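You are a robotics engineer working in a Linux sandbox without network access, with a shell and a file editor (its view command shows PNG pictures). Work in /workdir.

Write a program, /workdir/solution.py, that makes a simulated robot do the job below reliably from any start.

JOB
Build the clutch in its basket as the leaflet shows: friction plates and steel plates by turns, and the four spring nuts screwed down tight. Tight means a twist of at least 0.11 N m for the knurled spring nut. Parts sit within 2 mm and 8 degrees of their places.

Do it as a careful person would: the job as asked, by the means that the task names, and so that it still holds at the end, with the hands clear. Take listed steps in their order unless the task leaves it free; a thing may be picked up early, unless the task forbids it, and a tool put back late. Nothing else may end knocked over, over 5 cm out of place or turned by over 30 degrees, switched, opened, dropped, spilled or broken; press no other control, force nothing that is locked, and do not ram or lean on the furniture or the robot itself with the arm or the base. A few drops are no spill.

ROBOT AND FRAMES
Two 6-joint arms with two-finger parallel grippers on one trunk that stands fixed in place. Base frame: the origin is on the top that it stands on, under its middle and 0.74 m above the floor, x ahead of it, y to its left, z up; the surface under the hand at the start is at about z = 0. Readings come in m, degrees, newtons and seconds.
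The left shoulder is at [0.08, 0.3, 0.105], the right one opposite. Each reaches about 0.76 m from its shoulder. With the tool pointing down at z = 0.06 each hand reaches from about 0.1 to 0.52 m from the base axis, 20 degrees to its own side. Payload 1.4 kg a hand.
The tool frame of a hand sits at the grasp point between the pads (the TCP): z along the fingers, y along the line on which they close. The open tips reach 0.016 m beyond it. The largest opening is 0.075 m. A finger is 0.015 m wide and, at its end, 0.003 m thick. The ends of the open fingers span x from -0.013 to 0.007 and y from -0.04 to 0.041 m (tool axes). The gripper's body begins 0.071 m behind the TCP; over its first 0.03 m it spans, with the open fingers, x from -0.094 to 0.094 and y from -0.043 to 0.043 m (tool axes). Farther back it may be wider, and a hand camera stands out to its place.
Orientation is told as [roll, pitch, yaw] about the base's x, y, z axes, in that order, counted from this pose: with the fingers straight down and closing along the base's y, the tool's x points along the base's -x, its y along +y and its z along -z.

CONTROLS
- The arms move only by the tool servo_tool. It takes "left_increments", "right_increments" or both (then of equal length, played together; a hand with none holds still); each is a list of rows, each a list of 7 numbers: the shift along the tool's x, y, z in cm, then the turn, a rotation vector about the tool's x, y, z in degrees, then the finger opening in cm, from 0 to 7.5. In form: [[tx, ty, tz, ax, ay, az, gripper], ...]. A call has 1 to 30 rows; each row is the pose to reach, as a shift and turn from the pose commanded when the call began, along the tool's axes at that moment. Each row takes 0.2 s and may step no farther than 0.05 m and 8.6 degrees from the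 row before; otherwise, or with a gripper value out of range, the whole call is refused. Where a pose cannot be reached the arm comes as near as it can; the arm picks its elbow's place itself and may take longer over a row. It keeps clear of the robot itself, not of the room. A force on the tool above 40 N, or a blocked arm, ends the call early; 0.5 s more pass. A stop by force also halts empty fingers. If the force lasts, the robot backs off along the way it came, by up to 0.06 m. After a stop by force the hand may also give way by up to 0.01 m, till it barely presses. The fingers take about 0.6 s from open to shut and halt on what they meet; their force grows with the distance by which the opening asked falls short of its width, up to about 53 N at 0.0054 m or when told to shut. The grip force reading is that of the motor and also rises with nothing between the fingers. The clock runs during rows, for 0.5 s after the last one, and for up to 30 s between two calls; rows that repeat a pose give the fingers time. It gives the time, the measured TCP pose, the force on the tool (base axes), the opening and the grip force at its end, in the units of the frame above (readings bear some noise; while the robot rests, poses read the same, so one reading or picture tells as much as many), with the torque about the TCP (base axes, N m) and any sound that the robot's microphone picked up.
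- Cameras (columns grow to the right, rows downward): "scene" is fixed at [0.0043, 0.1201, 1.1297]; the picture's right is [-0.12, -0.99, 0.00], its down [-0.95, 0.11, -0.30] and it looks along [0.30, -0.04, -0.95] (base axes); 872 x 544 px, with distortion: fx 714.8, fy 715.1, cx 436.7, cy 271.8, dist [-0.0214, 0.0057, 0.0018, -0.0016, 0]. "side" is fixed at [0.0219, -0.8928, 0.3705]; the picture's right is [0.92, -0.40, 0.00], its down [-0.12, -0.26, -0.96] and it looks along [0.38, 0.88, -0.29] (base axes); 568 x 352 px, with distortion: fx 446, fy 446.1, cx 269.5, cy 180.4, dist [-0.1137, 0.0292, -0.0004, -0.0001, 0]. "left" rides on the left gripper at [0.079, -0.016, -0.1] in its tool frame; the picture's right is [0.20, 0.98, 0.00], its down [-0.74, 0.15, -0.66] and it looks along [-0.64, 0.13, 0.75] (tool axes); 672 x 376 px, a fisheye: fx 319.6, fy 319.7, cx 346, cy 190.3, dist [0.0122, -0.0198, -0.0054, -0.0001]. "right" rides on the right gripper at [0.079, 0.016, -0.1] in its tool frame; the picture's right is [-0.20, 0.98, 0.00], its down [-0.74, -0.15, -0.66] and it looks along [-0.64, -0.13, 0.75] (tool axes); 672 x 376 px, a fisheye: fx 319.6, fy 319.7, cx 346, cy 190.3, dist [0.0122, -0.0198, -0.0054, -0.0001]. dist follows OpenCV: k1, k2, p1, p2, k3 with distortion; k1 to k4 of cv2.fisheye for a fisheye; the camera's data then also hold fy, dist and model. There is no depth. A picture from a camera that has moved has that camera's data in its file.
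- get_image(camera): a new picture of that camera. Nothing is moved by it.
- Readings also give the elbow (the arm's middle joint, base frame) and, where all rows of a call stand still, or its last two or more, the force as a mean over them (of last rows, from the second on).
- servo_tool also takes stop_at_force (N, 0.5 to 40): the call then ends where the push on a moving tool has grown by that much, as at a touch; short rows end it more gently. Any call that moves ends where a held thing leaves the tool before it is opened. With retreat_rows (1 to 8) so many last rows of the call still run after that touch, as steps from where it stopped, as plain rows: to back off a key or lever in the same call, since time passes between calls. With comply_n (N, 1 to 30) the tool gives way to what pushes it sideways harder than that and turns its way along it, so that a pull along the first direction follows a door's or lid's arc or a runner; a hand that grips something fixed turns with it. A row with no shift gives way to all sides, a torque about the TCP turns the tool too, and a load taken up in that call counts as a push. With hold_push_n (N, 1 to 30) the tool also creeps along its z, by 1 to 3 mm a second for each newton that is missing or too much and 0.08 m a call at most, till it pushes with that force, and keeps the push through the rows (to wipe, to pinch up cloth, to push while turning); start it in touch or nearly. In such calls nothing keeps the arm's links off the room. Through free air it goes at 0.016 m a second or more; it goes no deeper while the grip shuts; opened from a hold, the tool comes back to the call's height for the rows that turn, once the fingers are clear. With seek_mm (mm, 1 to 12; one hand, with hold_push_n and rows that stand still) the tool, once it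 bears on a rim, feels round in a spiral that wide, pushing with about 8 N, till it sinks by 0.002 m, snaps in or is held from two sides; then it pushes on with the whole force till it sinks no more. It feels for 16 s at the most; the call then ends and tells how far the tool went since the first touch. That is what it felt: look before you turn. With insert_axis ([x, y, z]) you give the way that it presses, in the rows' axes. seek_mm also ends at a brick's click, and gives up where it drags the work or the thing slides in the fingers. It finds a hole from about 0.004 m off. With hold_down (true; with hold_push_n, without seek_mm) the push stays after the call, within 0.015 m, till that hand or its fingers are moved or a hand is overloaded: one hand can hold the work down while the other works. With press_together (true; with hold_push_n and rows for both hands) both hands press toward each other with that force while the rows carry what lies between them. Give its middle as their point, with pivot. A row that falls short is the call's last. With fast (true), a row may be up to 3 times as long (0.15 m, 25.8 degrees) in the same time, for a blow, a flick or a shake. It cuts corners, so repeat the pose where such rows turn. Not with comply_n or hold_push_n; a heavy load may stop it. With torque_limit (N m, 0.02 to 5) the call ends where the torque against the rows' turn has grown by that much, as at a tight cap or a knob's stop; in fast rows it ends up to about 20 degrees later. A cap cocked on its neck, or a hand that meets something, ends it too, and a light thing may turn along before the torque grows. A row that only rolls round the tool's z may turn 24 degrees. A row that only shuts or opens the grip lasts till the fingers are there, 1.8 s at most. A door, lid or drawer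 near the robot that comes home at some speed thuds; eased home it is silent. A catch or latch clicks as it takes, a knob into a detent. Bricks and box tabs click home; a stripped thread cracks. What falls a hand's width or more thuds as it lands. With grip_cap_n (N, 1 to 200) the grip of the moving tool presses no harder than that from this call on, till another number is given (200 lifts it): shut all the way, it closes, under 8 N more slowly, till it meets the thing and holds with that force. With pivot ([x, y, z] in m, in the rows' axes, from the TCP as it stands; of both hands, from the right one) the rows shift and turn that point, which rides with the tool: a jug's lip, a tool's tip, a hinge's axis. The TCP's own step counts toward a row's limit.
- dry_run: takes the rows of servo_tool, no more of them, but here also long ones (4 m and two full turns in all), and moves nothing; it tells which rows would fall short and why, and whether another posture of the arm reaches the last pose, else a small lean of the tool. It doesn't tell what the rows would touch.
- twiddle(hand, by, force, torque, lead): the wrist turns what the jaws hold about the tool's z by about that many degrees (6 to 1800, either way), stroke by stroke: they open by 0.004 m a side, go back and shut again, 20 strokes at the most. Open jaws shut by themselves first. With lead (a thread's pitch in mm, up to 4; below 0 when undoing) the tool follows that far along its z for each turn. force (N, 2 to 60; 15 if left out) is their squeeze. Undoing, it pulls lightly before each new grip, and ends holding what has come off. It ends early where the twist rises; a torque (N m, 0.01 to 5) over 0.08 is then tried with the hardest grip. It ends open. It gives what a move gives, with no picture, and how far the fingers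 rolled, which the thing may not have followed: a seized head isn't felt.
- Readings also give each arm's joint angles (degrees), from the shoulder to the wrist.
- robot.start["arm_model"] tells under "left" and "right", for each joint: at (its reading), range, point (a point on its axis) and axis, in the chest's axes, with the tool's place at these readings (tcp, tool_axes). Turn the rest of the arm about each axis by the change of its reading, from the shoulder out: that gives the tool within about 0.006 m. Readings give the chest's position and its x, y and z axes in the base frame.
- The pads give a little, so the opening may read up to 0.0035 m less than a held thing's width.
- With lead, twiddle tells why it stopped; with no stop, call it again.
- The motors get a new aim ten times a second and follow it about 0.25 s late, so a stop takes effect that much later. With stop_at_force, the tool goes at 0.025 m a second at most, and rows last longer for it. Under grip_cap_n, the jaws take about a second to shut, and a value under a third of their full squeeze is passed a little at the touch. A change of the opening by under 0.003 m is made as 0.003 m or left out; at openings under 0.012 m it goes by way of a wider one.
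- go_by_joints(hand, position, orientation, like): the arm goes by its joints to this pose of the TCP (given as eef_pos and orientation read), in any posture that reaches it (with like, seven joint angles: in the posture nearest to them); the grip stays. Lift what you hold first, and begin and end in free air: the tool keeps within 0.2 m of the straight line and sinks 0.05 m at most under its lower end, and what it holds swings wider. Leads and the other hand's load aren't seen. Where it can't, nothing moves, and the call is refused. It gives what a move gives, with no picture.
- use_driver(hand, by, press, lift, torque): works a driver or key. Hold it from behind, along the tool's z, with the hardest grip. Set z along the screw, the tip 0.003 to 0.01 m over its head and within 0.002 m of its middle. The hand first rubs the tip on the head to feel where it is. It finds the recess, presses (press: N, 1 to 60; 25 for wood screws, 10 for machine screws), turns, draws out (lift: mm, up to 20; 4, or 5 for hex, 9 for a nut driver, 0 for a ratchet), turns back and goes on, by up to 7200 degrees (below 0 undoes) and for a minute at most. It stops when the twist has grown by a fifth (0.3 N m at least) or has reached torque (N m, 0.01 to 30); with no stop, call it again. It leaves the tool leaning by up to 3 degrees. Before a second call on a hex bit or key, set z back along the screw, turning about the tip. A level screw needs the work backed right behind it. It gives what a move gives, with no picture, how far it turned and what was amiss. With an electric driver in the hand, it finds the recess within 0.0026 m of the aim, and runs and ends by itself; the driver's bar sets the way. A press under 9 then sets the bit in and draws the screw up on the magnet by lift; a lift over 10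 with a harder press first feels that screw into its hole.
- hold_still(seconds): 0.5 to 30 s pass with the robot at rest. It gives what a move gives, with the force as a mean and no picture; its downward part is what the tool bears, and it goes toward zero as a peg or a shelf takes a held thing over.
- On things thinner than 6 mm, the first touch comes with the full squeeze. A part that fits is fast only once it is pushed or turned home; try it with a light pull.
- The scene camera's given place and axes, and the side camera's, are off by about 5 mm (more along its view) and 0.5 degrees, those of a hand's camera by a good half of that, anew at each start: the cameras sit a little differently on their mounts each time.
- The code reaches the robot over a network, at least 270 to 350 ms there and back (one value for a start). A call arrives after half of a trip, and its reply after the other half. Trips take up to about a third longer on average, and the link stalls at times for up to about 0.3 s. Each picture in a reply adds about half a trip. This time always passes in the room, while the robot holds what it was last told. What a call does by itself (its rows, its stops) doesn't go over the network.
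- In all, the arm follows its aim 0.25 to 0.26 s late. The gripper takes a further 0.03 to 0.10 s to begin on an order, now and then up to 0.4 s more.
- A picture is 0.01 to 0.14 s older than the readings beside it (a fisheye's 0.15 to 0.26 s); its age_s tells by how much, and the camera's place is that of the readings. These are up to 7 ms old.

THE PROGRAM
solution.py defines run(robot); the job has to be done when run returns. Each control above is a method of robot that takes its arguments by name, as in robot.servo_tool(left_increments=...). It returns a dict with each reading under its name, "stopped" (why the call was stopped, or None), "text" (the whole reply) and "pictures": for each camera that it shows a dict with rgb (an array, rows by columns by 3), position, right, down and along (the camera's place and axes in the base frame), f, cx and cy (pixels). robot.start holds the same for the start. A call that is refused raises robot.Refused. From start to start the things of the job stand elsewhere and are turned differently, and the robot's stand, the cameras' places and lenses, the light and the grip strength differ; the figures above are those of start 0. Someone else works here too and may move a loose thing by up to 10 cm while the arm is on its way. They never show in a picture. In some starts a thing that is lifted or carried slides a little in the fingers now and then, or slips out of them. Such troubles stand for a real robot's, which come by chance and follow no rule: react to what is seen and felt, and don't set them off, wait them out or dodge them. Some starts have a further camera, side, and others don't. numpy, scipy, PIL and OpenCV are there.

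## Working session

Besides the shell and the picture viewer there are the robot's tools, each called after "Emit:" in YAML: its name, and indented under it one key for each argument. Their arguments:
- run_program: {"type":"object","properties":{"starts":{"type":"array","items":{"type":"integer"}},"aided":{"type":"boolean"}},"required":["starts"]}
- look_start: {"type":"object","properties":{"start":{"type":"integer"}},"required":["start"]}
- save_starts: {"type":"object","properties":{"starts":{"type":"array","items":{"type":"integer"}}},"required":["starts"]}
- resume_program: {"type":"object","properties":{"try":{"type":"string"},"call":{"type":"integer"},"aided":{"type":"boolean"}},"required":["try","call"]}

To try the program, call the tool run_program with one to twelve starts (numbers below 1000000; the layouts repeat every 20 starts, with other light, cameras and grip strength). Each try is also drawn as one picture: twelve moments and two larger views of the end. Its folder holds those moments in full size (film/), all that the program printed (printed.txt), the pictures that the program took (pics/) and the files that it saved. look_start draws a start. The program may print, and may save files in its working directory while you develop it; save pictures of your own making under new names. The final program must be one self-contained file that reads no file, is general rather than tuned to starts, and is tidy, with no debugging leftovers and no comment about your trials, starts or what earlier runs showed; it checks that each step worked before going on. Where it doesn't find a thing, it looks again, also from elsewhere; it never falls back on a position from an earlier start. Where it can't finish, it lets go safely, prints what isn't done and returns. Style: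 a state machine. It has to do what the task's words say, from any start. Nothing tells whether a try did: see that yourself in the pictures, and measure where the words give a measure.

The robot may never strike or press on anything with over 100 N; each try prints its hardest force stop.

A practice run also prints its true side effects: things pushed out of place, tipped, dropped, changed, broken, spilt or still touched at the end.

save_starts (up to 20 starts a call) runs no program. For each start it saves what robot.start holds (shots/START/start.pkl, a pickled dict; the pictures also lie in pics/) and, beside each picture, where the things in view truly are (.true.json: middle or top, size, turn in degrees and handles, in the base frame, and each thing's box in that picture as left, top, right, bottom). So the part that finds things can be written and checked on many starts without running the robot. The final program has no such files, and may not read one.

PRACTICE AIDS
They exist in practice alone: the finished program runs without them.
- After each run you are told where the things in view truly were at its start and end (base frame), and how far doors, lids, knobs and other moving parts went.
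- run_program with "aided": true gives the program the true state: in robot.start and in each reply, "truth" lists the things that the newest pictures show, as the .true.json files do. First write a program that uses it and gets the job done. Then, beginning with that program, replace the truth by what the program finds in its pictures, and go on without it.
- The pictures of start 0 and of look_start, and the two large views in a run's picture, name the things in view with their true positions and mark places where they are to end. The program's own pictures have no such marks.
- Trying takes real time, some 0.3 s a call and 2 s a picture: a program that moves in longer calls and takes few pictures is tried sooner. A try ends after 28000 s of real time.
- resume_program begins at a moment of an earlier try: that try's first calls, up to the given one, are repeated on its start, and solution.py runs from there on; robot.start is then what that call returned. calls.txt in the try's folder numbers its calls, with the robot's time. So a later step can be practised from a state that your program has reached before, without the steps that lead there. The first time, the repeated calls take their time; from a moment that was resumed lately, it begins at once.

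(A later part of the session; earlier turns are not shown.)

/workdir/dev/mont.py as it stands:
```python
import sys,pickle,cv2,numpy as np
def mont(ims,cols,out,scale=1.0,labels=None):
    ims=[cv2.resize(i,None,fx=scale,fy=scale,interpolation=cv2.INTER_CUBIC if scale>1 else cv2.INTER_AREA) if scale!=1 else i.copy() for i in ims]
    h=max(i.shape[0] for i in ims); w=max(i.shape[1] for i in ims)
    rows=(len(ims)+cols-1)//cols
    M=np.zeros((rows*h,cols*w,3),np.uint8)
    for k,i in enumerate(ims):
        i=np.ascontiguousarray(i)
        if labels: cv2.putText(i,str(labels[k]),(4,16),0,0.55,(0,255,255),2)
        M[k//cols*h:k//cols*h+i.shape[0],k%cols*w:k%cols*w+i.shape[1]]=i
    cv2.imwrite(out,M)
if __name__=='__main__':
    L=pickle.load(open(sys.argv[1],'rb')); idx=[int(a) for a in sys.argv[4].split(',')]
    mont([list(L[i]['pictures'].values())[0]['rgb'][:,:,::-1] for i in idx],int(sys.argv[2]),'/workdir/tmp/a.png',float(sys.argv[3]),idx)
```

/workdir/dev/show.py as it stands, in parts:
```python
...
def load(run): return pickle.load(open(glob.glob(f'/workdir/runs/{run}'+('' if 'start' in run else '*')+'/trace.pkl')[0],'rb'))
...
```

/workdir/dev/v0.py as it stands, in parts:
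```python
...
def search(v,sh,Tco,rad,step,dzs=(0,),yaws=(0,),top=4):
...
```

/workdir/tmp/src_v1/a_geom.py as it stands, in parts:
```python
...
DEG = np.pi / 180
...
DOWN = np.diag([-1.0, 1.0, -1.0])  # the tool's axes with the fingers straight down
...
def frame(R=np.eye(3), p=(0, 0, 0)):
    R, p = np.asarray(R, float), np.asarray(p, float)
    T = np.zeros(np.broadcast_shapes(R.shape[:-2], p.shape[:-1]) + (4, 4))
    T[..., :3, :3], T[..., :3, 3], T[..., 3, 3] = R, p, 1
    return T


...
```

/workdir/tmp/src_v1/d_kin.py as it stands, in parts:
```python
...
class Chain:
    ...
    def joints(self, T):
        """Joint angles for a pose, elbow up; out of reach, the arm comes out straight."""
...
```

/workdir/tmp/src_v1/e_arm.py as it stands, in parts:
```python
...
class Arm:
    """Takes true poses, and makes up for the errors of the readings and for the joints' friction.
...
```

Emit:
run_program:
  starts: [0,2,5,8]

```text
start 0: the program ran to its end; ended at 3577 s after 1341 calls; force stops 0; side effects: none; picture: runs/021_start0/film.png
truly, at the start (base frame, m): clutch basket middle [0.31, 0.06, 0.035], turned -90.0 degrees; hub spacer middle [0.568, 0.337, 0.004], turned 127.0 degrees; clutch hub middle [0.466, 0.07, 0.032], turned -87.0 degrees; friction plate middle [0.286, 0.476, 0.019], turned -92.0 degrees; steel plate middle [0.296, -0.182, 0.018], turned -89.0 degrees; friction plate middle [0.28, 0.332, 0.019], turned -92.0 degrees; steel plate middle [0.298, -0.326, 0.018], turned -89.0 degrees; friction plate middle [0.43, 0.471, 0.019], turned -92.0 degrees; steel plate middle [0.44, -0.18, 0.018], turned -89.0 degrees; friction plate middle [0.424, 0.327, 0.019], turned -92.0 degrees; red pressure plate middle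 [0.441, -0.401, 0.021], turned -87.0 degrees; lifter bearing middle [0.497, -0.023, 0.006], turned -103.0 degrees; lifter pin middle [0.322, -0.05, 0.013], turned -128.0 degrees; clutch spring middle [0.224, 0.222, 0.02], turned -34.0 degrees; clutch spring middle [0.203, 0.059, 0.011], turned 91.0 degrees; clutch spring middle [0.315, 0.21, 0.02], turned -26.0 degrees
truly, at the end (base frame, m): clutch basket middle [0.31, 0.06, 0.035], turned -90.0 degrees; hub spacer middle [0.31, 0.06, 0.036], turned -6.0 degrees; clutch hub middle [0.31, 0.06, 0.072], turned -89.0 degrees; friction plate middle [0.31, 0.06, 0.046], turned -91.0 degrees; steel plate middle [0.31, 0.06, 0.048], turned -179.0 degrees; friction plate middle [0.31, 0.06, 0.051], turned 149.0 degrees; steel plate middle [0.31, 0.06, 0.053], turned -177.0 degrees; friction plate middle [0.31, 0.06, 0.061], turned -91.0 degrees; steel plate middle [0.31, 0.06, 0.059], turned -177.0 degrees; friction plate middle [0.31, 0.06, 0.056], turned -91.0 degrees; red pressure plate middle [0.31, 0.06, 0.075], turned 92.0 degrees; lifter bearing middle [0.31, 0.059, 0.087], turned 62.0 degrees; lifter pin middle [0.31, 0.059, 0.093], turned -135.0 degrees; clutch spring middle [0.33, 0.081, 0.082], turned -178.0 degrees; clutch spring middle [0.29, 0.04, 0.082], turned 108.0 degrees; clutch spring middle [0.289, 0.079, 0.082], turned 35.0 degrees
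lower: the bearing does not go in
lower: the bearing does not go in
lower: the bearing does not go in
inspect: the nut is not where it was
The clutch is built and its four nuts are tight.
t 3577 cpu 110

start 2: the program ran to its end; ended at 299 s after 110 calls; force stops 8, the hardest at 40 N; side effects: none; picture: runs/021_start2/film.png
truly, at the start (base frame, m): clutch basket middle [0.265, 0.072, 0.035], turned -3.0 degrees; hub spacer middle [0.596, 0.368, 0.004], turned 179.0 degrees; clutch hub middle [0.47, 0.06, 0.032], turned -90.0 degrees; friction plate middle [0.279, 0.438, 0.019], turned -90.0 degrees; steel plate middle [0.282, -0.196, 0.018], turned -96.0 degrees; friction plate middle [0.278, 0.294, 0.019], turned -90.0 degrees; steel plate middle [0.268, -0.339, 0.018], turned -96.0 degrees; friction plate middle [0.423, 0.437, 0.019], turned -90.0 degrees; steel plate middle [0.425, -0.21, 0.018], turned -96.0 degrees; friction plate middle [0.422, 0.293, 0.019], turned -90.0 degrees; red pressure plate middle [0.475, -0.386, 0.022], turned 102.0 degrees; lifter bearing middle [0.487, -0.031, 0.006], turned -159.0 degrees; lifter pin middle [0.473, 0.141, 0.013], turned -136.0 degrees; clutch spring middle [0.151, 0.147, 0.011], turned 110.0 degrees; clutch spring middle [0.281, 0.196, 0.02], turned -90.0 degrees; clutch spring middle [0.327, 0.195, 0.02], turned -90.0 degrees
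truly, at the end (base frame, m): clutch basket middle [0.265, 0.072, 0.035], turned -3.0 degrees; hub spacer middle [0.625, 0.377, 0.004], turned 178.0 degrees; clutch hub middle [0.47, 0.06, 0.032], turned -90.0 degrees; friction plate middle [0.279, 0.438, 0.019], turned -90.0 degrees; steel plate middle [0.282, -0.196, 0.018], turned -96.0 degrees; friction plate middle [0.278, 0.294, 0.019], turned -90.0 degrees; steel plate middle [0.268, -0.339, 0.018], turned -96.0 degrees; friction plate middle [0.423, 0.437, 0.019], turned -90.0 degrees; steel plate middle [0.425, -0.21, 0.018], turned -96.0 degrees; friction plate middle [0.422, 0.293, 0.019], turned -90.0 degrees; red pressure plate middle [0.475, -0.386, 0.022], turned 102.0 degrees; lifter bearing middle [0.487, -0.031, 0.006], turned -159.0 degrees; lifter pin middle [0.473, 0.141, 0.013], turned -136.0 degrees; clutch spring middle [0.151, 0.147, 0.011], turned 110.0 degrees; clutch spring middle [0.281, 0.196, 0.02], turned -90.0 degrees; clutch spring middle [0.327, 0.195, 0.02], turned -90.0 degrees
pick: the left arm stopped short: out of its reach
recover: the left arm stopped short: stopped in row 8 (left hand): the force on the tool passed its limit at 40 N (the readings are from after the stop); the commanded pose is now the measured one
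pick: the spacer is not where it was
pick: the left arm stopped short: stopped in row 8 (left hand): the force on the tool passed its limit at 40 N (the readings are from after the stop); the commanded pose is now the measured one
recover: the left arm stopped short: stopped in row 7 (left hand): the force on the tool passed its limit at 40 N (the readings are from after the stop); the commanded pose is now the measured one
recover: the left arm stopped short: stopped in row 7 (left hand): the force on the tool passed its limit at 40 N (the readings are from after the stop); the commanded pose is now the measured one
inspect: the left arm stopped short: out of its reach
recover: the left arm stopped short: stopped in row 6 (left hand): the force on the tool passed its limit at 40 N (the readings are from after the stop); the commanded pose is now the measured one
recover: the left arm stopped short: stopped in row 2 (left hand): the force on the tool passed its limit at 40 N (the readings are from after the stop); the commanded pose is now the measured one
Not done: spacer, hub, friction plate, steel plate, friction plate, steel plate, friction plate, steel plate, friction plate, pressure plate, bearing, pin, spring, spring, spring, spring, nut, nut, nut, nut
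t 299 cpu 17

start 5: the program ran to its end; ended at 629 s after 266 calls; force stops 0; side effects: none; picture: runs/021_start5/film.png
truly, at the start (base frame, m): clutch basket middle [0.31, 0.06, 0.035], turned -90.0 degrees; hub spacer middle [0.205, 0.095, 0.004], turned -94.0 degrees; clutch hub middle [0.47, 0.06, 0.032], turned -90.0 degrees; friction plate middle [0.283, 0.44, 0.019], turned -90.0 degrees; steel plate middle [0.266, -0.213, 0.018], turned -87.0 degrees; friction plate middle [0.283, 0.296, 0.019], turned -90.0 degrees; steel plate middle [0.274, -0.356, 0.018], turned -87.0 degrees; friction plate middle [0.427, 0.44, 0.019], turned -90.0 degrees; steel plate middle [0.41, -0.205, 0.018], turned -87.0 degrees; friction plate middle [0.427, 0.296, 0.019], turned -90.0 degrees; red pressure plate middle [0.39, -0.414, 0.022], turned -15.0 degrees; lifter bearing middle [0.118, 0.001, 0.006], turned -82.0 degrees; lifter pin middle [0.536, -0.195, 0.013], turned 32.0 degrees; clutch spring middle [0.138, 0.123, 0.011], turned -38.0 degrees; clutch spring middle [0.286, 0.198, 0.02], turned -90.0 degrees; clutch spring middle [0.326, 0.164, 0.011], turned 70.0 degrees
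truly, at the end (base frame, m): clutch basket middle [0.31, 0.06, 0.035], turned -90.0 degrees; hub spacer middle [0.31, 0.06, 0.036], turned 1.0 degrees; clutch hub middle [0.31, 0.06, 0.072], turned -97.0 degrees; friction plate middle [0.31, 0.06, 0.046], turned 150.0 degrees; steel plate middle [0.311, 0.061, 0.048], turned 174.0 degrees; friction plate middle [0.311, 0.06, 0.071], turned 145.0 degrees; steel plate middle [0.274, -0.356, 0.018], turned -87.0 degrees; friction plate middle [0.427, 0.44, 0.019], turned -90.0 degrees; steel plate middle [0.41, -0.205, 0.018], turned -87.0 degrees; friction plate middle [0.427, 0.296, 0.019], turned -90.0 degrees; red pressure plate middle [0.39, -0.414, 0.022], turned -15.0 degrees; lifter bearing middle [0.118, 0.001, 0.006], turned -82.0 degrees; lifter pin middle [0.536, -0.195, 0.013], turned 32.0 degrees; clutch spring middle [0.138, 0.123, 0.011], turned -38.0 degrees; clutch spring middle [0.286, 0.198, 0.02], turned -90.0 degrees; clutch spring middle [0.326, 0.164, 0.011], turned 70.0 degrees
align: the friction plate could not be lined up
check: the friction plate does not sit in its place
Not done: friction plate, steel plate, friction plate, steel plate, friction plate, pressure plate, bearing, pin, spring, spring, spring, spring, nut, nut, nut, nut
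t 628 cpu 31

start 8: the program ran to its end; ended at 469 s after 189 calls; force stops 0; side effects: none; picture: runs/021_start8/film.png
truly, at the start (base frame, m): clutch basket middle [0.308, 0.069, 0.035], turned -92.0 degrees; hub spacer middle [0.48, 0.148, 0.004], turned -153.0 degrees; clutch hub middle [0.47, 0.06, 0.032], turned -90.0 degrees; friction plate middle [0.29, 0.457, 0.019], turned -86.0 degrees; steel plate middle [0.274, -0.198, 0.018], turned -90.0 degrees; friction plate middle [0.299, 0.313, 0.019], turned -86.0 degrees; steel plate middle [0.274, -0.342, 0.018], turned -90.0 degrees; friction plate middle [0.434, 0.465, 0.019], turned -86.0 degrees; steel plate middle [0.418, -0.198, 0.018], turned -90.0 degrees; friction plate middle [0.443, 0.322, 0.019], turned -86.0 degrees; red pressure plate middle [0.426, -0.398, 0.024], turned -14.0 degrees; lifter bearing middle [0.57, -0.187, 0.006], turned 25.0 degrees; lifter pin middle [0.511, -0.102, 0.013], turned -42.0 degrees; clutch spring middle [0.156, 0.15, 0.011], turned 101.0 degrees; clutch spring middle [0.308, 0.215, 0.02], turned -86.0 degrees; clutch spring middle [0.354, 0.218, 0.02], turned -86.0 degrees
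truly, at the end (base frame, m): clutch basket middle [0.308, 0.069, 0.035], turned -92.0 degrees; clutch hub middle [0.308, 0.069, 0.072], turned -75.0 degrees; friction plate middle [0.308, 0.069, 0.046], turned -91.0 degrees; steel plate middle [0.309, 0.071, 0.066], turned -175.0 degrees; friction plate middle [0.299, 0.313, 0.019], turned -86.0 degrees; steel plate middle [0.274, -0.342, 0.018], turned -90.0 degrees; friction plate middle [0.434, 0.465, 0.019], turned -86.0 degrees; steel plate middle [0.418, -0.198, 0.018], turned -90.0 degrees; friction plate middle [0.443, 0.322, 0.019], turned -86.0 degrees; red pressure plate middle [0.426, -0.398, 0.024], turned -14.0 degrees; lifter bearing middle [0.57, -0.187, 0.006], turned 25.0 degrees; lifter pin middle [0.511, -0.102, 0.013], turned -42.0 degrees; clutch spring middle [0.156, 0.15, 0.011], turned 101.0 degrees; clutch spring middle [0.308, 0.215, 0.02], turned -86.0 degrees; clutch spring middle [0.354, 0.218, 0.02], turned -86.0 degrees; clutch spring middle [0.423, 0.207, 0.02], turned 63.0 degrees
check: the steel plate does not sit in its place
Not done: steel plate, friction plate, steel plate, friction plate, steel plate, friction plate, pressure plate, bearing, pin, spring, spring, spring, spring, nut, nut, nut, nut
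t 468 cpu 22
```

View /workdir/runs/021_start0/film.png

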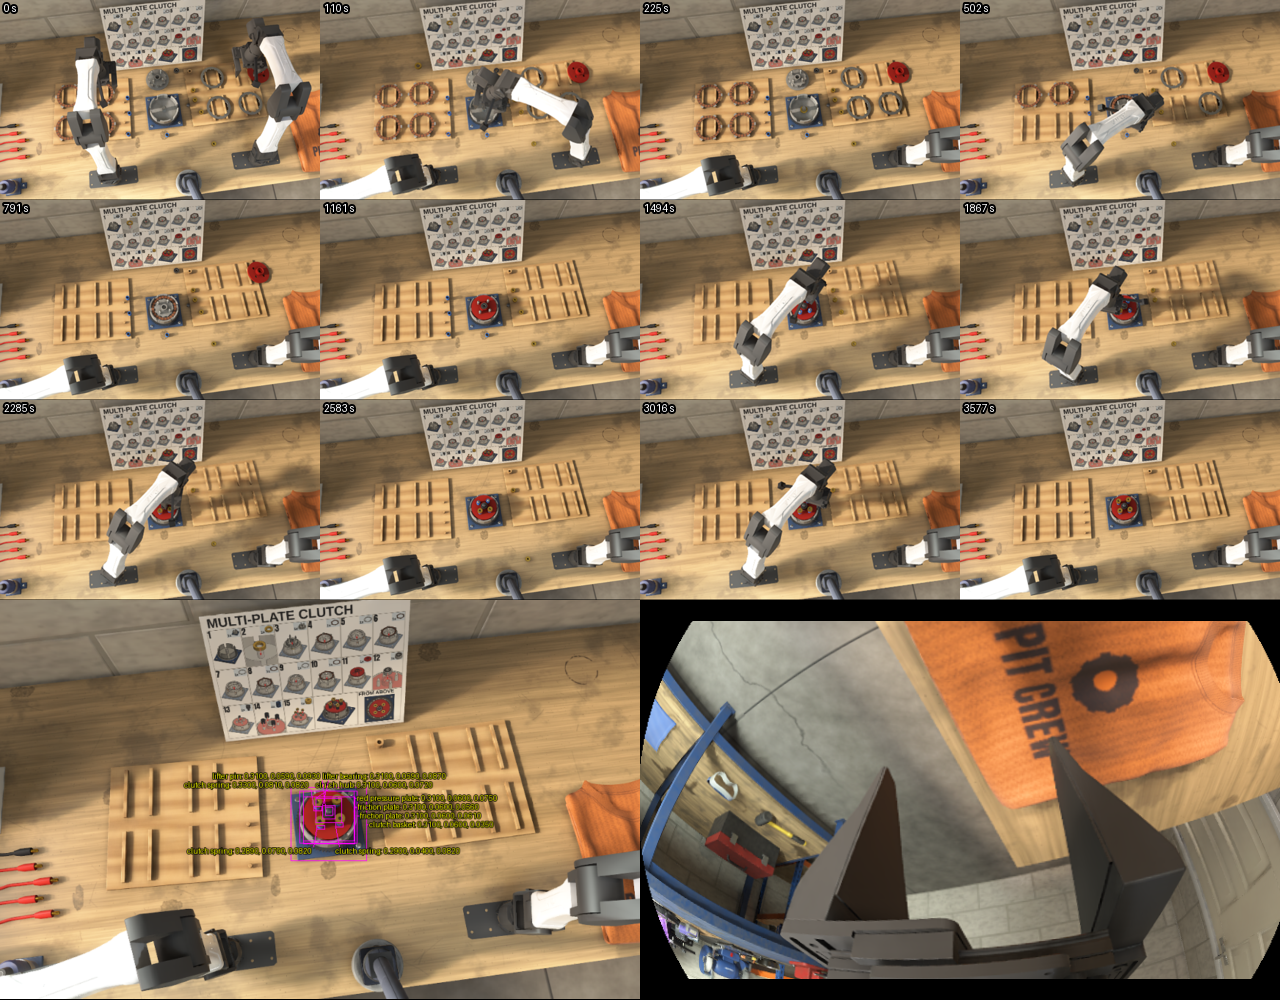

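```bash
cd /workdir && grep -n "" runs/021_start2/trace.txt | sed -n 1,30p | cut -c1-200; grep -n " pick \| recover " runs/021_start2/moves.txt | head -12 | cut -c1-330
```

```text
1:0 t0 set_out 
2:7 t16 calibrate 
3:47 t127 choose spacer #1
4:47 t127 inspect 
5:    v20 spacer 0.00 at [577.8 367.6  14. ] tilt 0
6:    v20 spacer 0.56 at [583.9 371.4   5.1] tilt 1
7:53 t147 plan 
8:    left final cost 1.6 at [583.9 371.4   4. ] tilt 0 lean 10/10 goal z 37 gap 6 held [-2. -0. 14.] 1s
9:53 t147 pick 
10:    v22 spacer 0.57 n92 d [0.6 2.8 0.1] [0.1 0.4 0. ]
11:  TROUBLE the left arm stopped short: out of its reach
12:58 t164 recover 
13:    [61 servo_tool] stopped in row 8 (left hand): the force on the tool passed its limit at 40 N (the readings are from after the stop); the commanded pose is now the measured one | None
14:  TROUBLE the left arm stopped short: stopped in row 8 (left hand): the force on the tool passed its limit at 40 N (the readings are from after the stop); the commanded pose is now the measured one
15:61 t171 recover 
16:    [62 servo_tool] stopped in row 2 (left hand): the force on the tool passed its limit at 40 N (the readings are from after the stop); the commanded pose is now the measured one | None
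17:65 t178 survey 
18:67 t185 choose spacer #1
19:67 t185 inspect 
20:    v24 spacer 0.00 at [594.8 372.7  14. ] tilt 0
21:    v24 spacer 0.59 at [603.  377.2   3.6] tilt 2
22:71 t197 plan 
23:    left final cost 1.5 at [603.  377.2   4. ] tilt 0 lean 10/10 goal z 37 gap 6 held [-2. -0. 14.] 1s
24:71 t197 pick 
25:    v26 spacer 0.29 n93 d [ 7.3  6.1 -0. ] [-0.1 -0.7 -0. ]
26:  TROUBLE the spacer is not where it was
27:74 t204 recover 
28:77 t212 survey 
29:79 t218 choose spacer #1
30:79 t218 inspect 
32:54 t156.2 pick servo l r30 g4.40 [590.3 374.   59.5] [-13.7, 9.4, 104.7] w 43.9 ff 0 F [-6.3, -1.9, -1.2] M [0.08, -0.04, 0.0] 
33:55 t157.2 pick servo l r1 g4.40 [590.4 374.1  59.6] [-13.7, 9.4, 104.7] w 43.9 ff 0 F [-6.1, -1.7, -1.1] M [0.09, -0.01, -0.02]  LAG [ 0.6  1.7 -3.6] q [ 0.3  0.8 -0.5  0.2 -0.5  0.5] sag [ 0.1 -0.  -0.1  0.   0.  -0.1]
34:57 t160.6 pick servo l r10 g4.40 [593.2 374.2  37.8] [-11.0, 10.1, 105.5] w 43.9 ff 0 F [6.4, 2.5, 2.2] M [0.03, 0.06, -0.06]  LAG [-0.1  1.   3.1] q [ 0.2 -1.   1.4 -1.  -0.4  0.3] sag [ 0.1  0.1 -0.2  0.  -0.1  0.1]
35:58 t163.7 pick servo l r11 g4.40 [626.8 380.3  50.3] [-15.1, 10.6, 104.2] w 44.5 ff 3 F [-13.5, -2.8, 1.8] M [0.31, -1.13, -0.05]  LAG [-34.9 -10.3 -35.6] q [-0.4  2.6  1.1  7.7  1.   1. ] sag [ 0.1 -0.2  0.6 -0.5 -0.1  0.1]
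36:59 t165.8 recover servo l r6 g4.40 [620.2 378.4  26.9] [-11.6, 10.7, 105.1] w 44.2 ff 1 F [-22.5, -5.5, -4.0] M [0.31, -1.07, -0.08]  LAG [ 6.6  1.9 23.4] q [ 0.  -2.  -0.8 -0.6 -0.  -0.3] sag [ 0.1 -0.2  0.6 -0.5 -0.1  0.1]
37:60 t168.1 recover servo l r7 g4.40 [620.1 380.9  27.8] [-11.5, 11.0, 105.7] w 43.9 ff 0 F [0.9, -0.7, -2.6] M [0.27, -0.96, 0.01]  LAG [-4.7  3.3 26.8] q [ 0.5 -3.  -0.   1.7 -0.1 -1. ] sag [ 0.1 -0.2  0.6 -0.5 -0.1  0.1]
38:61 t170.6 recover servo l r12 g4.40 [625.5 385.6  37.6] [-13.7, 10.1, 106.2] w 43.9 ff 0 F [8.3, 1.8, -1.5] M [-0.05, -0.05, -0.03]  LAG [-11.4  -1.2 104.3] q [ 0.5 -9.8 -3.3  5.4 -1.  -1.7] sag [ 0.1 -0.2  0.6 -0.5 -0.1  0.1]
39:62 t171.8 recover servo l r6 g4.40 [622.2 384.7  29.4] [-12.3, 10.2, 106.4] w 43.9 ff 0 F [8.0, 2.7, -1.0] M [0.03, 0.04, 0.0]  LAG [3.3 0.9 8.2] q [-0.  -0.7 -0.3 -0.4  0.1  0.1] sag [ 0.1 -0.2  0.6 -0.5 -0.1  0.1]
40:63 t174.0 recover servo l r7 g4.40 [622.8 389.9  55. ] [-14.8, 10.2, 106.3] w 43.9 ff 0 F [-24.6, -7.9, -10.0] M [0.15, -0.42, 0.01]  LAG [-7.4 -0.3  1.6] q [ 0.3  2.9 -6.6  5.8 -0.3 -0.5] sag [ 0.1 -0.2  0.6 -0.5 -0.1  0.1]
41:64 t177.3 recover servo l r11 g4.40 [625.2 389.2 127.9] [-22.6, 10.2, 104.4] w 43.9 ff 0 F [-20.3, -5.6, -12.0] M [0.18, -0.49, 0.02]  LAG [-8.7 -2.6  4.8] q [ 0.1  3.3 -8.5  7.1 -0.3 -0.1] sag [ 0.1 -0.2  0.6 -0.5 -0.1  0.1]
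42:65 t178.4 recover go_by l r0 g0.00 [625.  389.3 118.3] [-21.5, 10.2, 104.6] w 43.9 ff 0 F [2.1, 0.7, -0.3] M [0.0, 0.01, 0.04] 
46:72 t201.7 pick servo l r12 g4.40 [609.  377.5  69.6] [-9.8, 12.8, 124.3] w 43.9 ff 0 F [8.3, 1.8, 0.7] M [0.03, 0.05, 0.0]  LAG [-0.6  0.2  4.2] q [ 0.1 -1.1  1.2 -0.7 -0.3  0.3] sag [-0.1 -0.  -0.1 -0.2  0.1  0.1]
```

View /workdir/runs/021_start2/film.png

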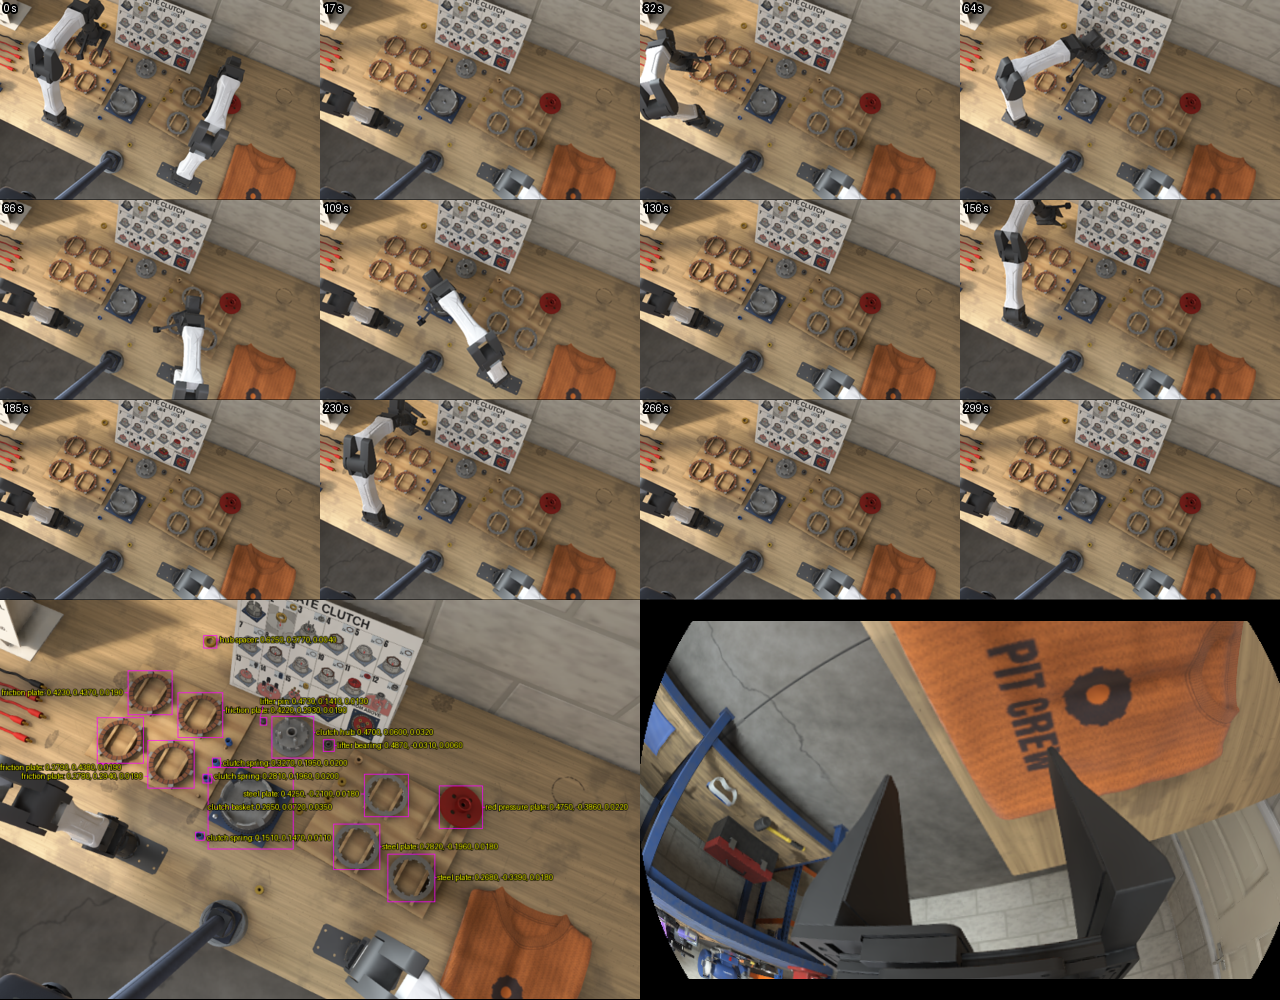

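```bash
cd /workdir && ls -l --time-style=full-iso runs/021_start*/trace.txt runs/020_start0/trace.txt solution.py | cut -c30-; ls runs/021_start2 runs/021_start2/film; sed -n 55,62p runs/021_start2/calls.txt | cut -c1-300; grep -A3 "plan" runs/014_start2/trace.txt | head -8
```

```text
23 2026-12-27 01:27:22.411924498 +0000 runs/020_start0/trace.txt
40 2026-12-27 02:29:31.313381854 +0000 runs/021_start0/trace.txt
58 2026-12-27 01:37:14.379006826 +0000 runs/021_start2/trace.txt
45 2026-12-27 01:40:31.598946638 +0000 runs/021_start5/trace.txt
19 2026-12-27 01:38:44.015592069 +0000 runs/021_start8/trace.txt
42 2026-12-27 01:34:41.591742684 +0000 solution.py
runs/021_start2:
calls.txt
film
film.png
moves.txt
pics
printed.txt
solution.py
trace.pkl
trace.txt

runs/021_start2/film:
00_0s.png
01_17s.png
02_32s.png
03_64s.png
04_86s.png
05_109s.png
06_130s.png
07_156s.png
08_185s.png
09_230s.png
10_266s.png
11_299s.png
55 157.2 s servo_tool
56 157.5 s get_image
57 160.6 s servo_tool
58 163.7 s servo_tool
59 165.8 s servo_tool
60 168.1 s servo_tool
61 170.6 s servo_tool
62 171.8 s servo_tool
53 t148 plan 
    left final cost 1.5 at [584.2 371.5   4. ] tilt 0 lean 10/10 goal z 37 gap 6 held [ 0. -0. 14.] 1s
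53 t148 pick 
    v22 spacer 0.53 n93 d [-0.4  2.7  0.2] [ 0.3 -0.2 -0. ]
--
98 t260 plan 
    left final cost 0.0 at [460.2  61.2   1.1] tilt 0 lean 0/0 goal z 41 gap 4 held [-0. -0. 57.] 0s
98 t260 pick 
```

```bash
cd /workdir && python3 - <<'EOF'
import os,glob,re
fs=sorted(glob.glob('runs/021_start0/pics/*.png'),key=os.path.getmtime); t0=os.path.getmtime(fs[0])
import json
for f in fs[::22]:
    j=json.load(open(f[:-4]+'.json')); print(os.path.basename(f),round(os.path.getmtime(f)-t0),j.get('time_s',j.get('time')))
print(len(fs))
EOF
grep -n "choose\|reach_nut\|finish" runs/021_start0/trace.txt | cut -d: -f2 | tr '\n' ';'; echo; grep "turned\|DUE.*nut" runs/021_start0/trace.txt | awk '/DUE/{h=$0; sub(/.*n[0-9]+ /,"",h)} /turned/{print $2,$4,$6,h}' | cut -c1-70 | awk 'NR%3==0 || $2>0'
```

```text
422_right.png 0 None
918_left.png 0 None
1332_left.png 0 None
662_left.png 0 None
113_left.png 0 None
1269_left.png 0 None
1110_left.png 0 None
1138_left.png 0 None
1186_left.png 0 None
355_left.png 0 None
1045_scene.png 0 None
659_left.png 0 None
250
50 t131 choose spacer #1;86 t225 choose hub #2;114 t293 choose friction plate #3;152 t377 choose steel plate #4;180 t447 choose friction plate #5;212 t521 choose steel plate #6;239 t589 choose friction plate #7;263 t648 choose steel plate #8;290 t718 choose friction plate #9;320 t790 choose pressure plate #10;352 t876 choose bearing #11;419 t1057 choose bearing #11;462 t1160 choose pin #12;510 t1277 choose spring #13;535 t1340 choose spring #14;567 t1419 choose spring #15;604 t1504 choose spring #16;640 t1592 choose nut #17;669 t1673 reach_nut ;801 t2059 choose nut #18;832 t2144 reach_nut ;972 t2547 choose nut #19;985 t2582 choose nut #19;1019 t2674 reach_nut ;1165 t3077 choose nut #20;1202 t3178 reach_nut ;1339 t3569 finish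 ;
450 0 150 [-0.2 -0.1  5. ] [-0.  -0.5 -0. ] twist 4.0
900 0 150 [-0.1 -0.4  4. ] [ 0.3 -0.5  0. ] twist 3.7
1350 0 150 [-0.2 -0.2  2.6] [ 0.2 -0.4 -0. ] twist 3.8
1800 0 150 [-0.2 -0.4  1.4] [ 0.  -0.4  0. ] twist 4.1
1990 1 150 [-0.2 -0.4  0.6] [ 0.3 -0.3  0. ] twist 4.2
2000 2 150 [-0.2 -0.3  0.1] [ 0.1 -0.5 -0. ] twist 3.8
450 0 150 [0.3 0.1 4.4] [-0.3 -0.2 -0. ] twist 2.4
900 0 150 [0.  0.2 2.8] [-0.4  0.6  0. ] twist 2.7
1350 0 150 [0.1 0.1 1.2] [-0.3  0.7 -0. ] twist 2.9
1800 0 150 [0.1 0.1 0.2] [-0.6  0.2 -0. ] twist 2.7
2045 1 150 [ 0.1  0.2 -0.6] [-0.4  0.6 -0. ] twist 2.6
2050 2 150 [ 0.1  0.1 -0.7] [-0.5  0.2  0. ] twist 3.9
450 0 150 [-0.1 -0.   4.4] [-0.2  0.2  0. ] twist 2.1
900 0 150 [-0.1  0.   3.3] [ 0.1 -0.3 -0. ] twist 2.1
1350 0 150 [-0.2 -0.   2.4] [ 0. -0.  0.] twist 1.4
1800 0 150 [-0.1 -0.   1. ] [ 0.4 -0.4  0. ] twist 1.4
2050 1 150 [-0.2  0.   0.3] [-0.  -0.2 -0. ] twist 1.4
2060 2 150 [-0.2 -0.  -0.1] [ 0.1 -0.1  0. ] twist 1.2
450 0 150 [-0.4  0.1  4.3] [-0.2 -0.2 -0. ] twist 0.6
900 0 150 [-0.3  0.1  3.3] [-0.4 -0.1 -0. ] twist 1.0
1350 0 150 [-0.5  0.1  2.4] [-0.4 -0.3 -0. ] twist 1.1
1800 0 150 [-0.5  0.1  1.2] [-0.4 -0.1 -0. ] twist 1.0
2080 1 150 [-0.   0.1  0. ] [-0.3  0.1 -0. ] twist 1.1
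2085 2 150 [ 0.1  0.  -0.5] [-0.5  0.3 -0. ] twist 0.7
```

View /workdir/runs/021_start2/film/09_230s.png

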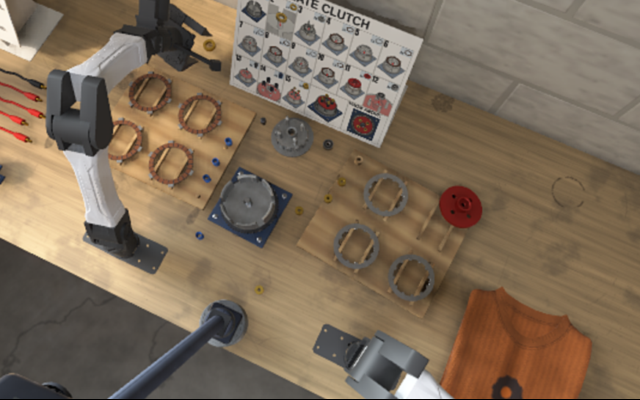

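```bash
cd /workdir && cat > tmp/t2.py <<'EOF'
import sys,pickle,re; sys.path[:0]=['/workdir/src','/workdir/dev']
from l_job import *
np.set_printoptions(suppress=True,linewidth=200,precision=1)
S=pickle.load(open('shots/2/start.pkl','rb'))
class R: start=S
a=Arm(R,'left'); print(a.chain.low/DEG,a.chain.high/DEG,a.chain.links,a.chain.hand)
for run in ('021_start2','014_start2'):
  for l in open(f'runs/{run}/moves.txt'):
    n=int(l.split()[0])
    if (54<=n<=65 or (run[1]=='2' and 72<=n<=90)) and ' l r' in l:
        m=re.search(r'\[([^\]]*)\] \[([^\]]*)\] w.*F (\[[^\]]*\]) M (\[[^\]]*\])',l); p=np.array(m[1].split(),float); e=np.array(m[2].split(','),float)
        q=a.chain.joints(frame(Rot.from_euler('xyz',e,degrees=True).as_matrix()@DOWN,p)); print(run[:3],l.split()[:6],p,q/DEG,m[3],m[4])
EOF
python3 tmp/t2.py; python3 dev/show.py 021_start2:22,26 2 1 full
```

```text
[-173.  -178.   -11.8  -74.2  -88.  -118. ] [148.   28.  161.2 101.8  88.  118. ] [264.  252.2  74. ] [ 44.   -0.  166.4]
021 ['54', 't156.2', 'pick', 'servo', 'l', 'r30'] [590.3 374.   59.5] [ 15.5 -39.9  37.8  78.4  -9.3  91.5] [-6.3, -1.9, -1.2] [0.08, -0.04, 0.0]
021 ['55', 't157.2', 'pick', 'servo', 'l', 'r1'] [590.4 374.1  59.6] [ 15.5 -39.9  37.7  78.5  -9.3  91.5] [-6.1, -1.7, -1.1] [0.09, -0.01, -0.02]
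021 ['57', 't160.6', 'pick', 'servo', 'l', 'r10'] [593.2 374.2  37.8] [ 15.6 -35.4  34.1  80.2  -9.9  91.8] [6.4, 2.5, 2.2] [0.03, 0.06, -0.06]
021 ['58', 't163.7', 'pick', 'servo', 'l', 'r11'] [626.8 380.3  50.3] [ 15.5 -23.9  10.1  88.6 -10.6  91.6] [-13.5, -2.8, 1.8] [0.31, -1.13, -0.05]
021 ['59', 't165.8', 'recover', 'servo', 'l', 'r6'] [620.2 378.4  26.9] [ 15.5 -21.9  10.9  89.3 -10.6  91.8] [-22.5, -5.5, -4.0] [0.31, -1.07, -0.08]
021 ['60', 't168.1', 'recover', 'servo', 'l', 'r7'] [620.1 380.9  27.8] [ 15.8 -21.6  10.2  89.7 -10.8  92.2] [0.9, -0.7, -2.6] [0.27, -0.96, 0.01]
021 ['61', 't170.6', 'recover', 'servo', 'l', 'r12'] [625.5 385.6  37.6] [ 15.8 -23.2  11.3  87.9  -9.7  92.8] [8.3, 1.8, -1.5] [-0.05, -0.05, -0.03]
021 ['62', 't171.8', 'recover', 'servo', 'l', 'r6'] [622.2 384.7  29.4] [ 15.8 -22.6  11.6  88.3  -9.8  92.8] [8.0, 2.7, -1.0] [0.03, 0.04, 0.0]
021 ['63', 't174.0', 'recover', 'servo', 'l', 'r7'] [622.8 389.9  55. ] [ 16.3 -25.6  12.3  88.3  -9.9  92.6] [-24.6, -7.9, -10.0] [0.15, -0.42, 0.01]
021 ['64', 't177.3', 'recover', 'servo', 'l', 'r11'] [625.2 389.2 127.9] [ 16.3 -32.4  10.6  89.1 -10.1  92.2] [-20.3, -5.6, -12.0] [0.18, -0.49, 0.02]
021 ['65', 't178.4', 'recover', 'go_by', 'l', 'r0'] [625.  389.3 118.3] [ 16.3 -31.5  10.9  89.1 -10.1  92.2] [2.1, 0.7, -0.3] [0.0, 0.01, 0.04]
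021 ['72', 't201.7', 'pick', 'servo', 'l', 'r12'] [609.  377.5  69.6] [ 14.8 -37.7  32.   82.1  -8.6 111.6] [8.3, 1.8, 0.7] [0.03, 0.05, 0.0]
021 ['73', 't204.0', 'pick', 'servo', 'l', 'r7'] [622.3 380.3  65.5] [ 14.7 -27.7  13.5  91.8  -8.5 111.7] [-12.1, -4.1, -4.0] [0.17, -0.52, -0.03]
021 ['75', 't206.6', 'recover', 'servo', 'l', 'r6'] [623.7 380.7  67.7] [ 14.7 -27.9  13.5  91.4  -8.5 111.7] [-11.0, -2.5, -3.7] [0.13, -0.55, -0.02]
021 ['76', 't209.0', 'recover', 'servo', 'l', 'r8'] [610.  379.5  75.5] [ 15.  -35.3  26.   86.4  -8.6 111.1] [13.8, 3.1, 2.6] [0.01, 0.12, 0.05]
021 ['77', 't211.7', 'recover', 'servo', 'l', 'r9'] [613.  381.1 130.5] [ 15.1 -40.3  24.4  86.9  -8.8 111.5] [2.7, 0.5, -1.2] [-0.02, -0.01, -0.01]
021 ['78', 't218.2', 'survey', 'servo', 'l', 'r28'] [ 15.  546.1 178. ] [ 98.7 -96.1  83.6  89.4   1.6  -3.9] [0.0, 2.4, 1.7] [-0.04, -0.06, 0.04]
021 ['80', 't225.8', 'inspect', 'servo', 'l', 'r27'] [590.2 380.6  61.8] [ 19.5 -33.7  28.9  84.7 -21.1  87.5] [-7.8, -2.3, -1.2] [0.05, 0.0, 0.0]
021 ['82', 't229.8', 'inspect', 'servo', 'l', 'r13'] [575.5 366.   56.3] [ 12.6 -62.4  82.7  29.3  -3.2  61.5] [3.2, 0.8, -1.3] [-0.05, 0.02, -0.02]
021 ['84', 't233.3', 'pick', 'servo', 'l', 'r4'] [574.8 366.8  65.4] [ 12.6 -63.1  81.6  31.2  -3.   61.5] [0.5, -0.9, -2.3] [-0.03, -0.05, 0.0]
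021 ['85', 't237.0', 'pick', 'servo', 'l', 'r14'] [608.5 378.1  62.2] [ 15.  -38.1  34.4  79.5  -8.8 108.3] [-7.0, -2.4, -1.0] [0.07, -0.01, -0.02]
021 ['87', 't240.0', 'pick', 'servo', 'l', 'r8'] [640.1 385.9  65.6] [ 15.  -25.3  10.1  88.4  -8.8 108.2] [-12.2, -3.1, -0.5] [0.14, -0.45, -0.03]
021 ['88', 't242.1', 'recover', 'servo', 'l', 'r6'] [635.5 384.5  48.3] [ 15.  -24.2  11.3  88.5  -8.9 108.2] [-8.7, -1.7, -2.1] [0.09, -0.26, -0.04]
021 ['89', 't244.4', 'recover', 'servo', 'l', 'r7'] [639.4 386.6  42.2] [ 15.2 -22.2   8.9  88.6  -9.5 108.1] [-18.9, -5.3, -4.0] [0.03, 0.05, -0.04]
021 ['90', 't247.1', 'recover', 'servo', 'l', 'r6'] [638.4 384.7  37.6] [ 15.2 -22.6  10.8  87.7 -10.  108.2] [9.7, 3.0, 1.0] [-0.03, 0.15, 0.01]
014 ['54', 't157.4', 'pick', 'servo', 'l', 'r30'] [589.8 375.5  59.1] [ 15.7 -40.6  39.3  77.9  -9.4  95.5] [-6.3, -1.7, -0.9] [0.01, -0.04, -0.05]
014 ['55', 't158.4', 'pick', 'servo', 'l', 'r1'] [589.8 375.5  59.2] [ 15.7 -40.6  39.3  77.9  -9.4  95.5] [-5.0, -2.0, -1.0] [0.03, 0.03, -0.04]
014 ['57', 't161.5', 'pick', 'servo', 'l', 'r8'] [593.4 375.7  33.7] [ 15.5 -26.8  17.7  92.9  -9.1  95.7] [-10.6, -4.0, -2.3] [0.04, -0.24, 0.01]
014 ['58', 't163.9', 'pick', 'servo', 'l', 'r8'] [592.2 374.2  21.3] [ 15.5 -25.2  17.6  92.9  -9.4  95.8] [3.1, 2.3, 2.4] [0.05, -0.05, -0.03]
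014 ['59', 't166.1', 'pick', 'servo', 'l', 'r6'] [593.2 374.3  21.4] [ 15.4 -25.4  17.9  92.4  -9.4  95.8] [5.9, 2.6, 3.2] [-0.04, 0.11, -0.05]
014 ['60', 't168.1', 'pick', 'servo', 'l', 'r6'] [590.7 372.7  20.7] [ 15.2 -25.8  18.5  92.8  -8.9  96.4] [-10.1, -1.0, 0.5] [0.0, -0.12, -0.04]
014 ['61', 't169.6', 'pick', 'servo', 'l', 'r2'] [591.3 372.7  20.8] [ 15.2 -25.9  18.8  92.4  -9.   96.4] [-1.8, 1.1, 2.2] [-0.04, -0.05, -0.03]
014 ['62', 't171.5', 'pick', 'servo', 'l', 'r4'] [591.8 373.   20.9] [ 15.2 -26.   19.1  92.1  -8.9  96.4] [6.0, 3.5, 3.0] [0.07, -0.01, -0.02]
014 ['63', 't174.9', 'pick', 'servo', 'l', 'r13'] [591.  371.2  51.8] [ 15.  -38.8  37.3  79.5  -8.9  96.4] [8.6, 1.9, 1.4] [0.01, -0.01, -0.01]
014 ['64', 't177.1', 'align', 'servo', 'l', 'r6'] [586.8 369.4 106.8] [ 14.9 -36.6  20.3  94.4  -8.8  96.3] [-8.4, -2.3, -4.4] [0.02, -0.11, 0.01]
014 ['65', 't184.0', 'align', 'servo', 'l', 'r30'] [410.2 150.3 125.9] [-23.3 -63.2  56.5  88.4  -0.2  -2. ] [-1.5, 1.2, -2.0] [-0.05, 0.01, 0.03]
```

View /workdir/tmp/a.png

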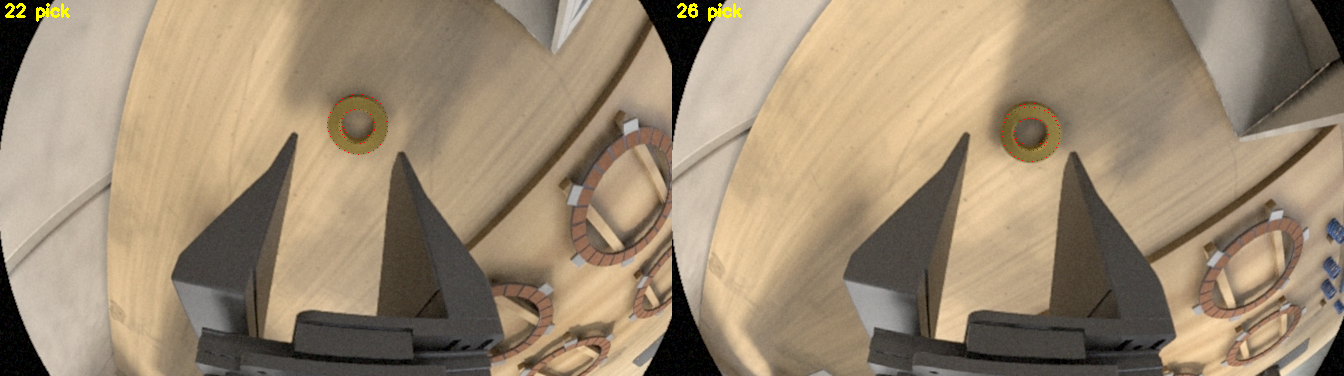

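```bash
cd /workdir && awk '/choose hub/{p=1} p' runs/021_start8/trace.txt | cut -c1-150
```

```text
85 t226 choose hub #2
85 t226 inspect 
    v27 hub 0.50 n398 d [-0.  -1.2 -0.1] [0.3 0.2 0. ]
88 t235 plan 
    left final cost 0.1 at [469.5  48.   -0.2] tilt 0 lean 10/10 goal z 41 gap 4 held [ 8.2  0.  56.3] 0s
88 t235 pick 
    v28 hub 0.46 n404 d [-0.  1. -0.] [-0.4 -0.1  0. ]
    width 67.0 held [ 7.3  0.2 54.9]
95 t253 align 
    v29 hub 0.46 n368 d [-0.1 -0.5  0. ] [-0.1 -0.2  0.2]
    v29 basket 0.59 n186 d [-0.6 -0.5  0.4] [0.1 0.  0.1]
    v30 hub 0.46 n368 d [0. 0. 0.] [ 0.  0. -0.]
    v30 basket 0.63 n217 d [-0.2 -0.2  0.3] [ 0.1 -0.   0.1]
    width 67.0 held [ 6.9 -0.1 54.9]
103 t268 lower 
    sink True lag -0.8 of 5.0 
    sink True lag -1.1 of 4.0 
    lag -1.1
105 t275 release 
108 t281 check 
    v31 basket 0.62 n369 d [ 0.7  0.8 -0.2] [ 0.1 -0.1  0.4]
    v31 hub 0.49 n418 d [-0.4 -0.   0.2] [-0.5  0.3  0.1]
    DUE v31 hub 0.49 n418 [-0.   0.4  0.2] [-0.5  0.3  0.1] twist 0.0
111 t286 survey 
113 t293 choose friction plate #3
113 t293 inspect 
    v33 friction 0.56 n221 d [ 1.3 -2.4  0.1] [-1.2  0.3 -0. ]
115 t298 plan 
    left final cost 0.8 at [302.2 445.8  17. ] tilt 1 lean 1/0 goal z 68 gap 6 held [ 0.  51.  13.5] 1s
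115 t298 pick 
    v34 friction 0.65 n202 d [-0.9  1.9 -1. ] [ 0.1  1.3 -0.1]
    width 17.4 held [-1.  50.3 12.5]
122 t316 align 
    v35 friction 0.64 n167 d [1.2 0.5 0.4] [-0.6  0.2 -1.2]
    v35 basket 0.61 n295 d [ 0.1 -0.1  0.3] [0.2 0.  0.2]
    v36 friction 0.64 n167 d [ 0.1 -0.  -0.3] [-0.   0.1 -0.1]
    v36 basket 0.58 n270 d [0.7 0.  0.3] [0.1 0.1 0.4]
    width 17.4 held [-2.3 50.8 12.4]
127 t327 lower 
    sink True lag 0.0 of 4.0 
    lag 0.0
128 t330 release 
131 t336 check 
    v37 basket 0.62 n348 d [ 0.2  0.8 -0.2] [ 0.2 -0.1  0.3]
    v37 friction 0.47 n142 d [-0.1  0.2 -0.1] [ 0.3 -0.3  0.6]
    DUE v37 friction plate 0.47 n142 [ 0.2  0.1 -0.1] [ 0.3 -0.3  0.6] twist 0.1
134 t340 survey 
136 t348 choose steel plate #4
136 t348 inspect 
    v39 steel pl 0.57 n240 d [-2.6  1.3  0.7] [-0.7  0.5  0.4]
138 t354 plan 
    right final cost 0.7 at [ 265.3 -200.1   17.7] tilt 1 lean 1/0 goal z 68 gap 6 held [ 0.  45.7 14. ] 1s
138 t354 pick 
    v40 steel pl 0.75 n228 d [ 2.2 -2.9  0.1] [ 0.8 -0.1 -0.1]
    width 13.3 held [-0.4 45.5 13.2]
145 t373 align 
    v41 steel pl 0.57 n200 d [-1.   0.5 -0.1] [ 0.3  0.2 -0.2]
    v41 basket 0.60 n195 d [-0.6  0.4  0.2] [ 0.2  0.1 -0.1]
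    v42 steel pl 0.53 n200 d [ 0.1  0.1 -0.6] [-0.4  0.7  0.1]
    v42 basket 0.60 n242 d [-0.4  0.7  0.5] [ 0.1  0.1 -0.1]
    v43 steel pl 0.56 n201 d [-0.2 -0.2  0.7] [ 0.3 -0.8 -0.2]
    v43 basket 0.62 n208 d [-1.   1.2  0.4] [0.1 0.1 0.1]
    v44 steel pl 0.54 n200 d [ 0.1  0.2 -0.8] [-0.6  0.5  0.2]
    v44 basket 0.62 n237 d [-0.8  0.9  0.4] [0.2 0.1 0.1]
    v45 steel pl 0.55 n199 d [-0.   0.   0.5] [ 0.6 -0.5 -0. ]
    v45 basket 0.62 n217 d [-0.6  1.1  0.9] [-0.3  0.1  0.1]
    width 13.3 held [ 0.6 46.  13.5]
173 t426 lower 
    sink True lag 0.4 of 4.0 
    lag 0.4
174 t429 release 
177 t436 check 
    v46 basket 0.58 n355 d [ 0.3 -0.2  0.3] [ 0.2  0.3 -0.1]
    v46 steel pl 0.47 n232 d [ 0.2  1.5 17.7] [-0.   0.2  0.8]
    DUE v46 steel plate 0.47 n232 [ 1.4 -0.4 17.7] [-0.   0.2  0.8] twist 16.0
    v47 basket 0.48 n364 d [-0.2 -1.2  0.4] [-0.2  0.5  0.1]
    v47 steel pl 0.59 n216 d [ 0.3  1.3 17.9] [ 0.5 -0.3  0.3]
    DUE v47 steel plate 0.59 n216 [ 1.  -0.6 17.9] [ 0.5 -0.3  0.3] twist 16.7
    v48 basket 0.48 n377 d [ 0.9  0.3 -0.3] [-0.4  0.2  0.1]
    v48 steel pl 0.44 n208 d [-0.8  1.5 18.4] [0.6 0.6 0.2]
    DUE v48 steel plate 0.44 n208 [ 1.5  0.4 18.4] [0.6 0.6 0.2] twist 16.6
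  TROUBLE the steel plate does not sit in its place
185 t454 give_up 
```

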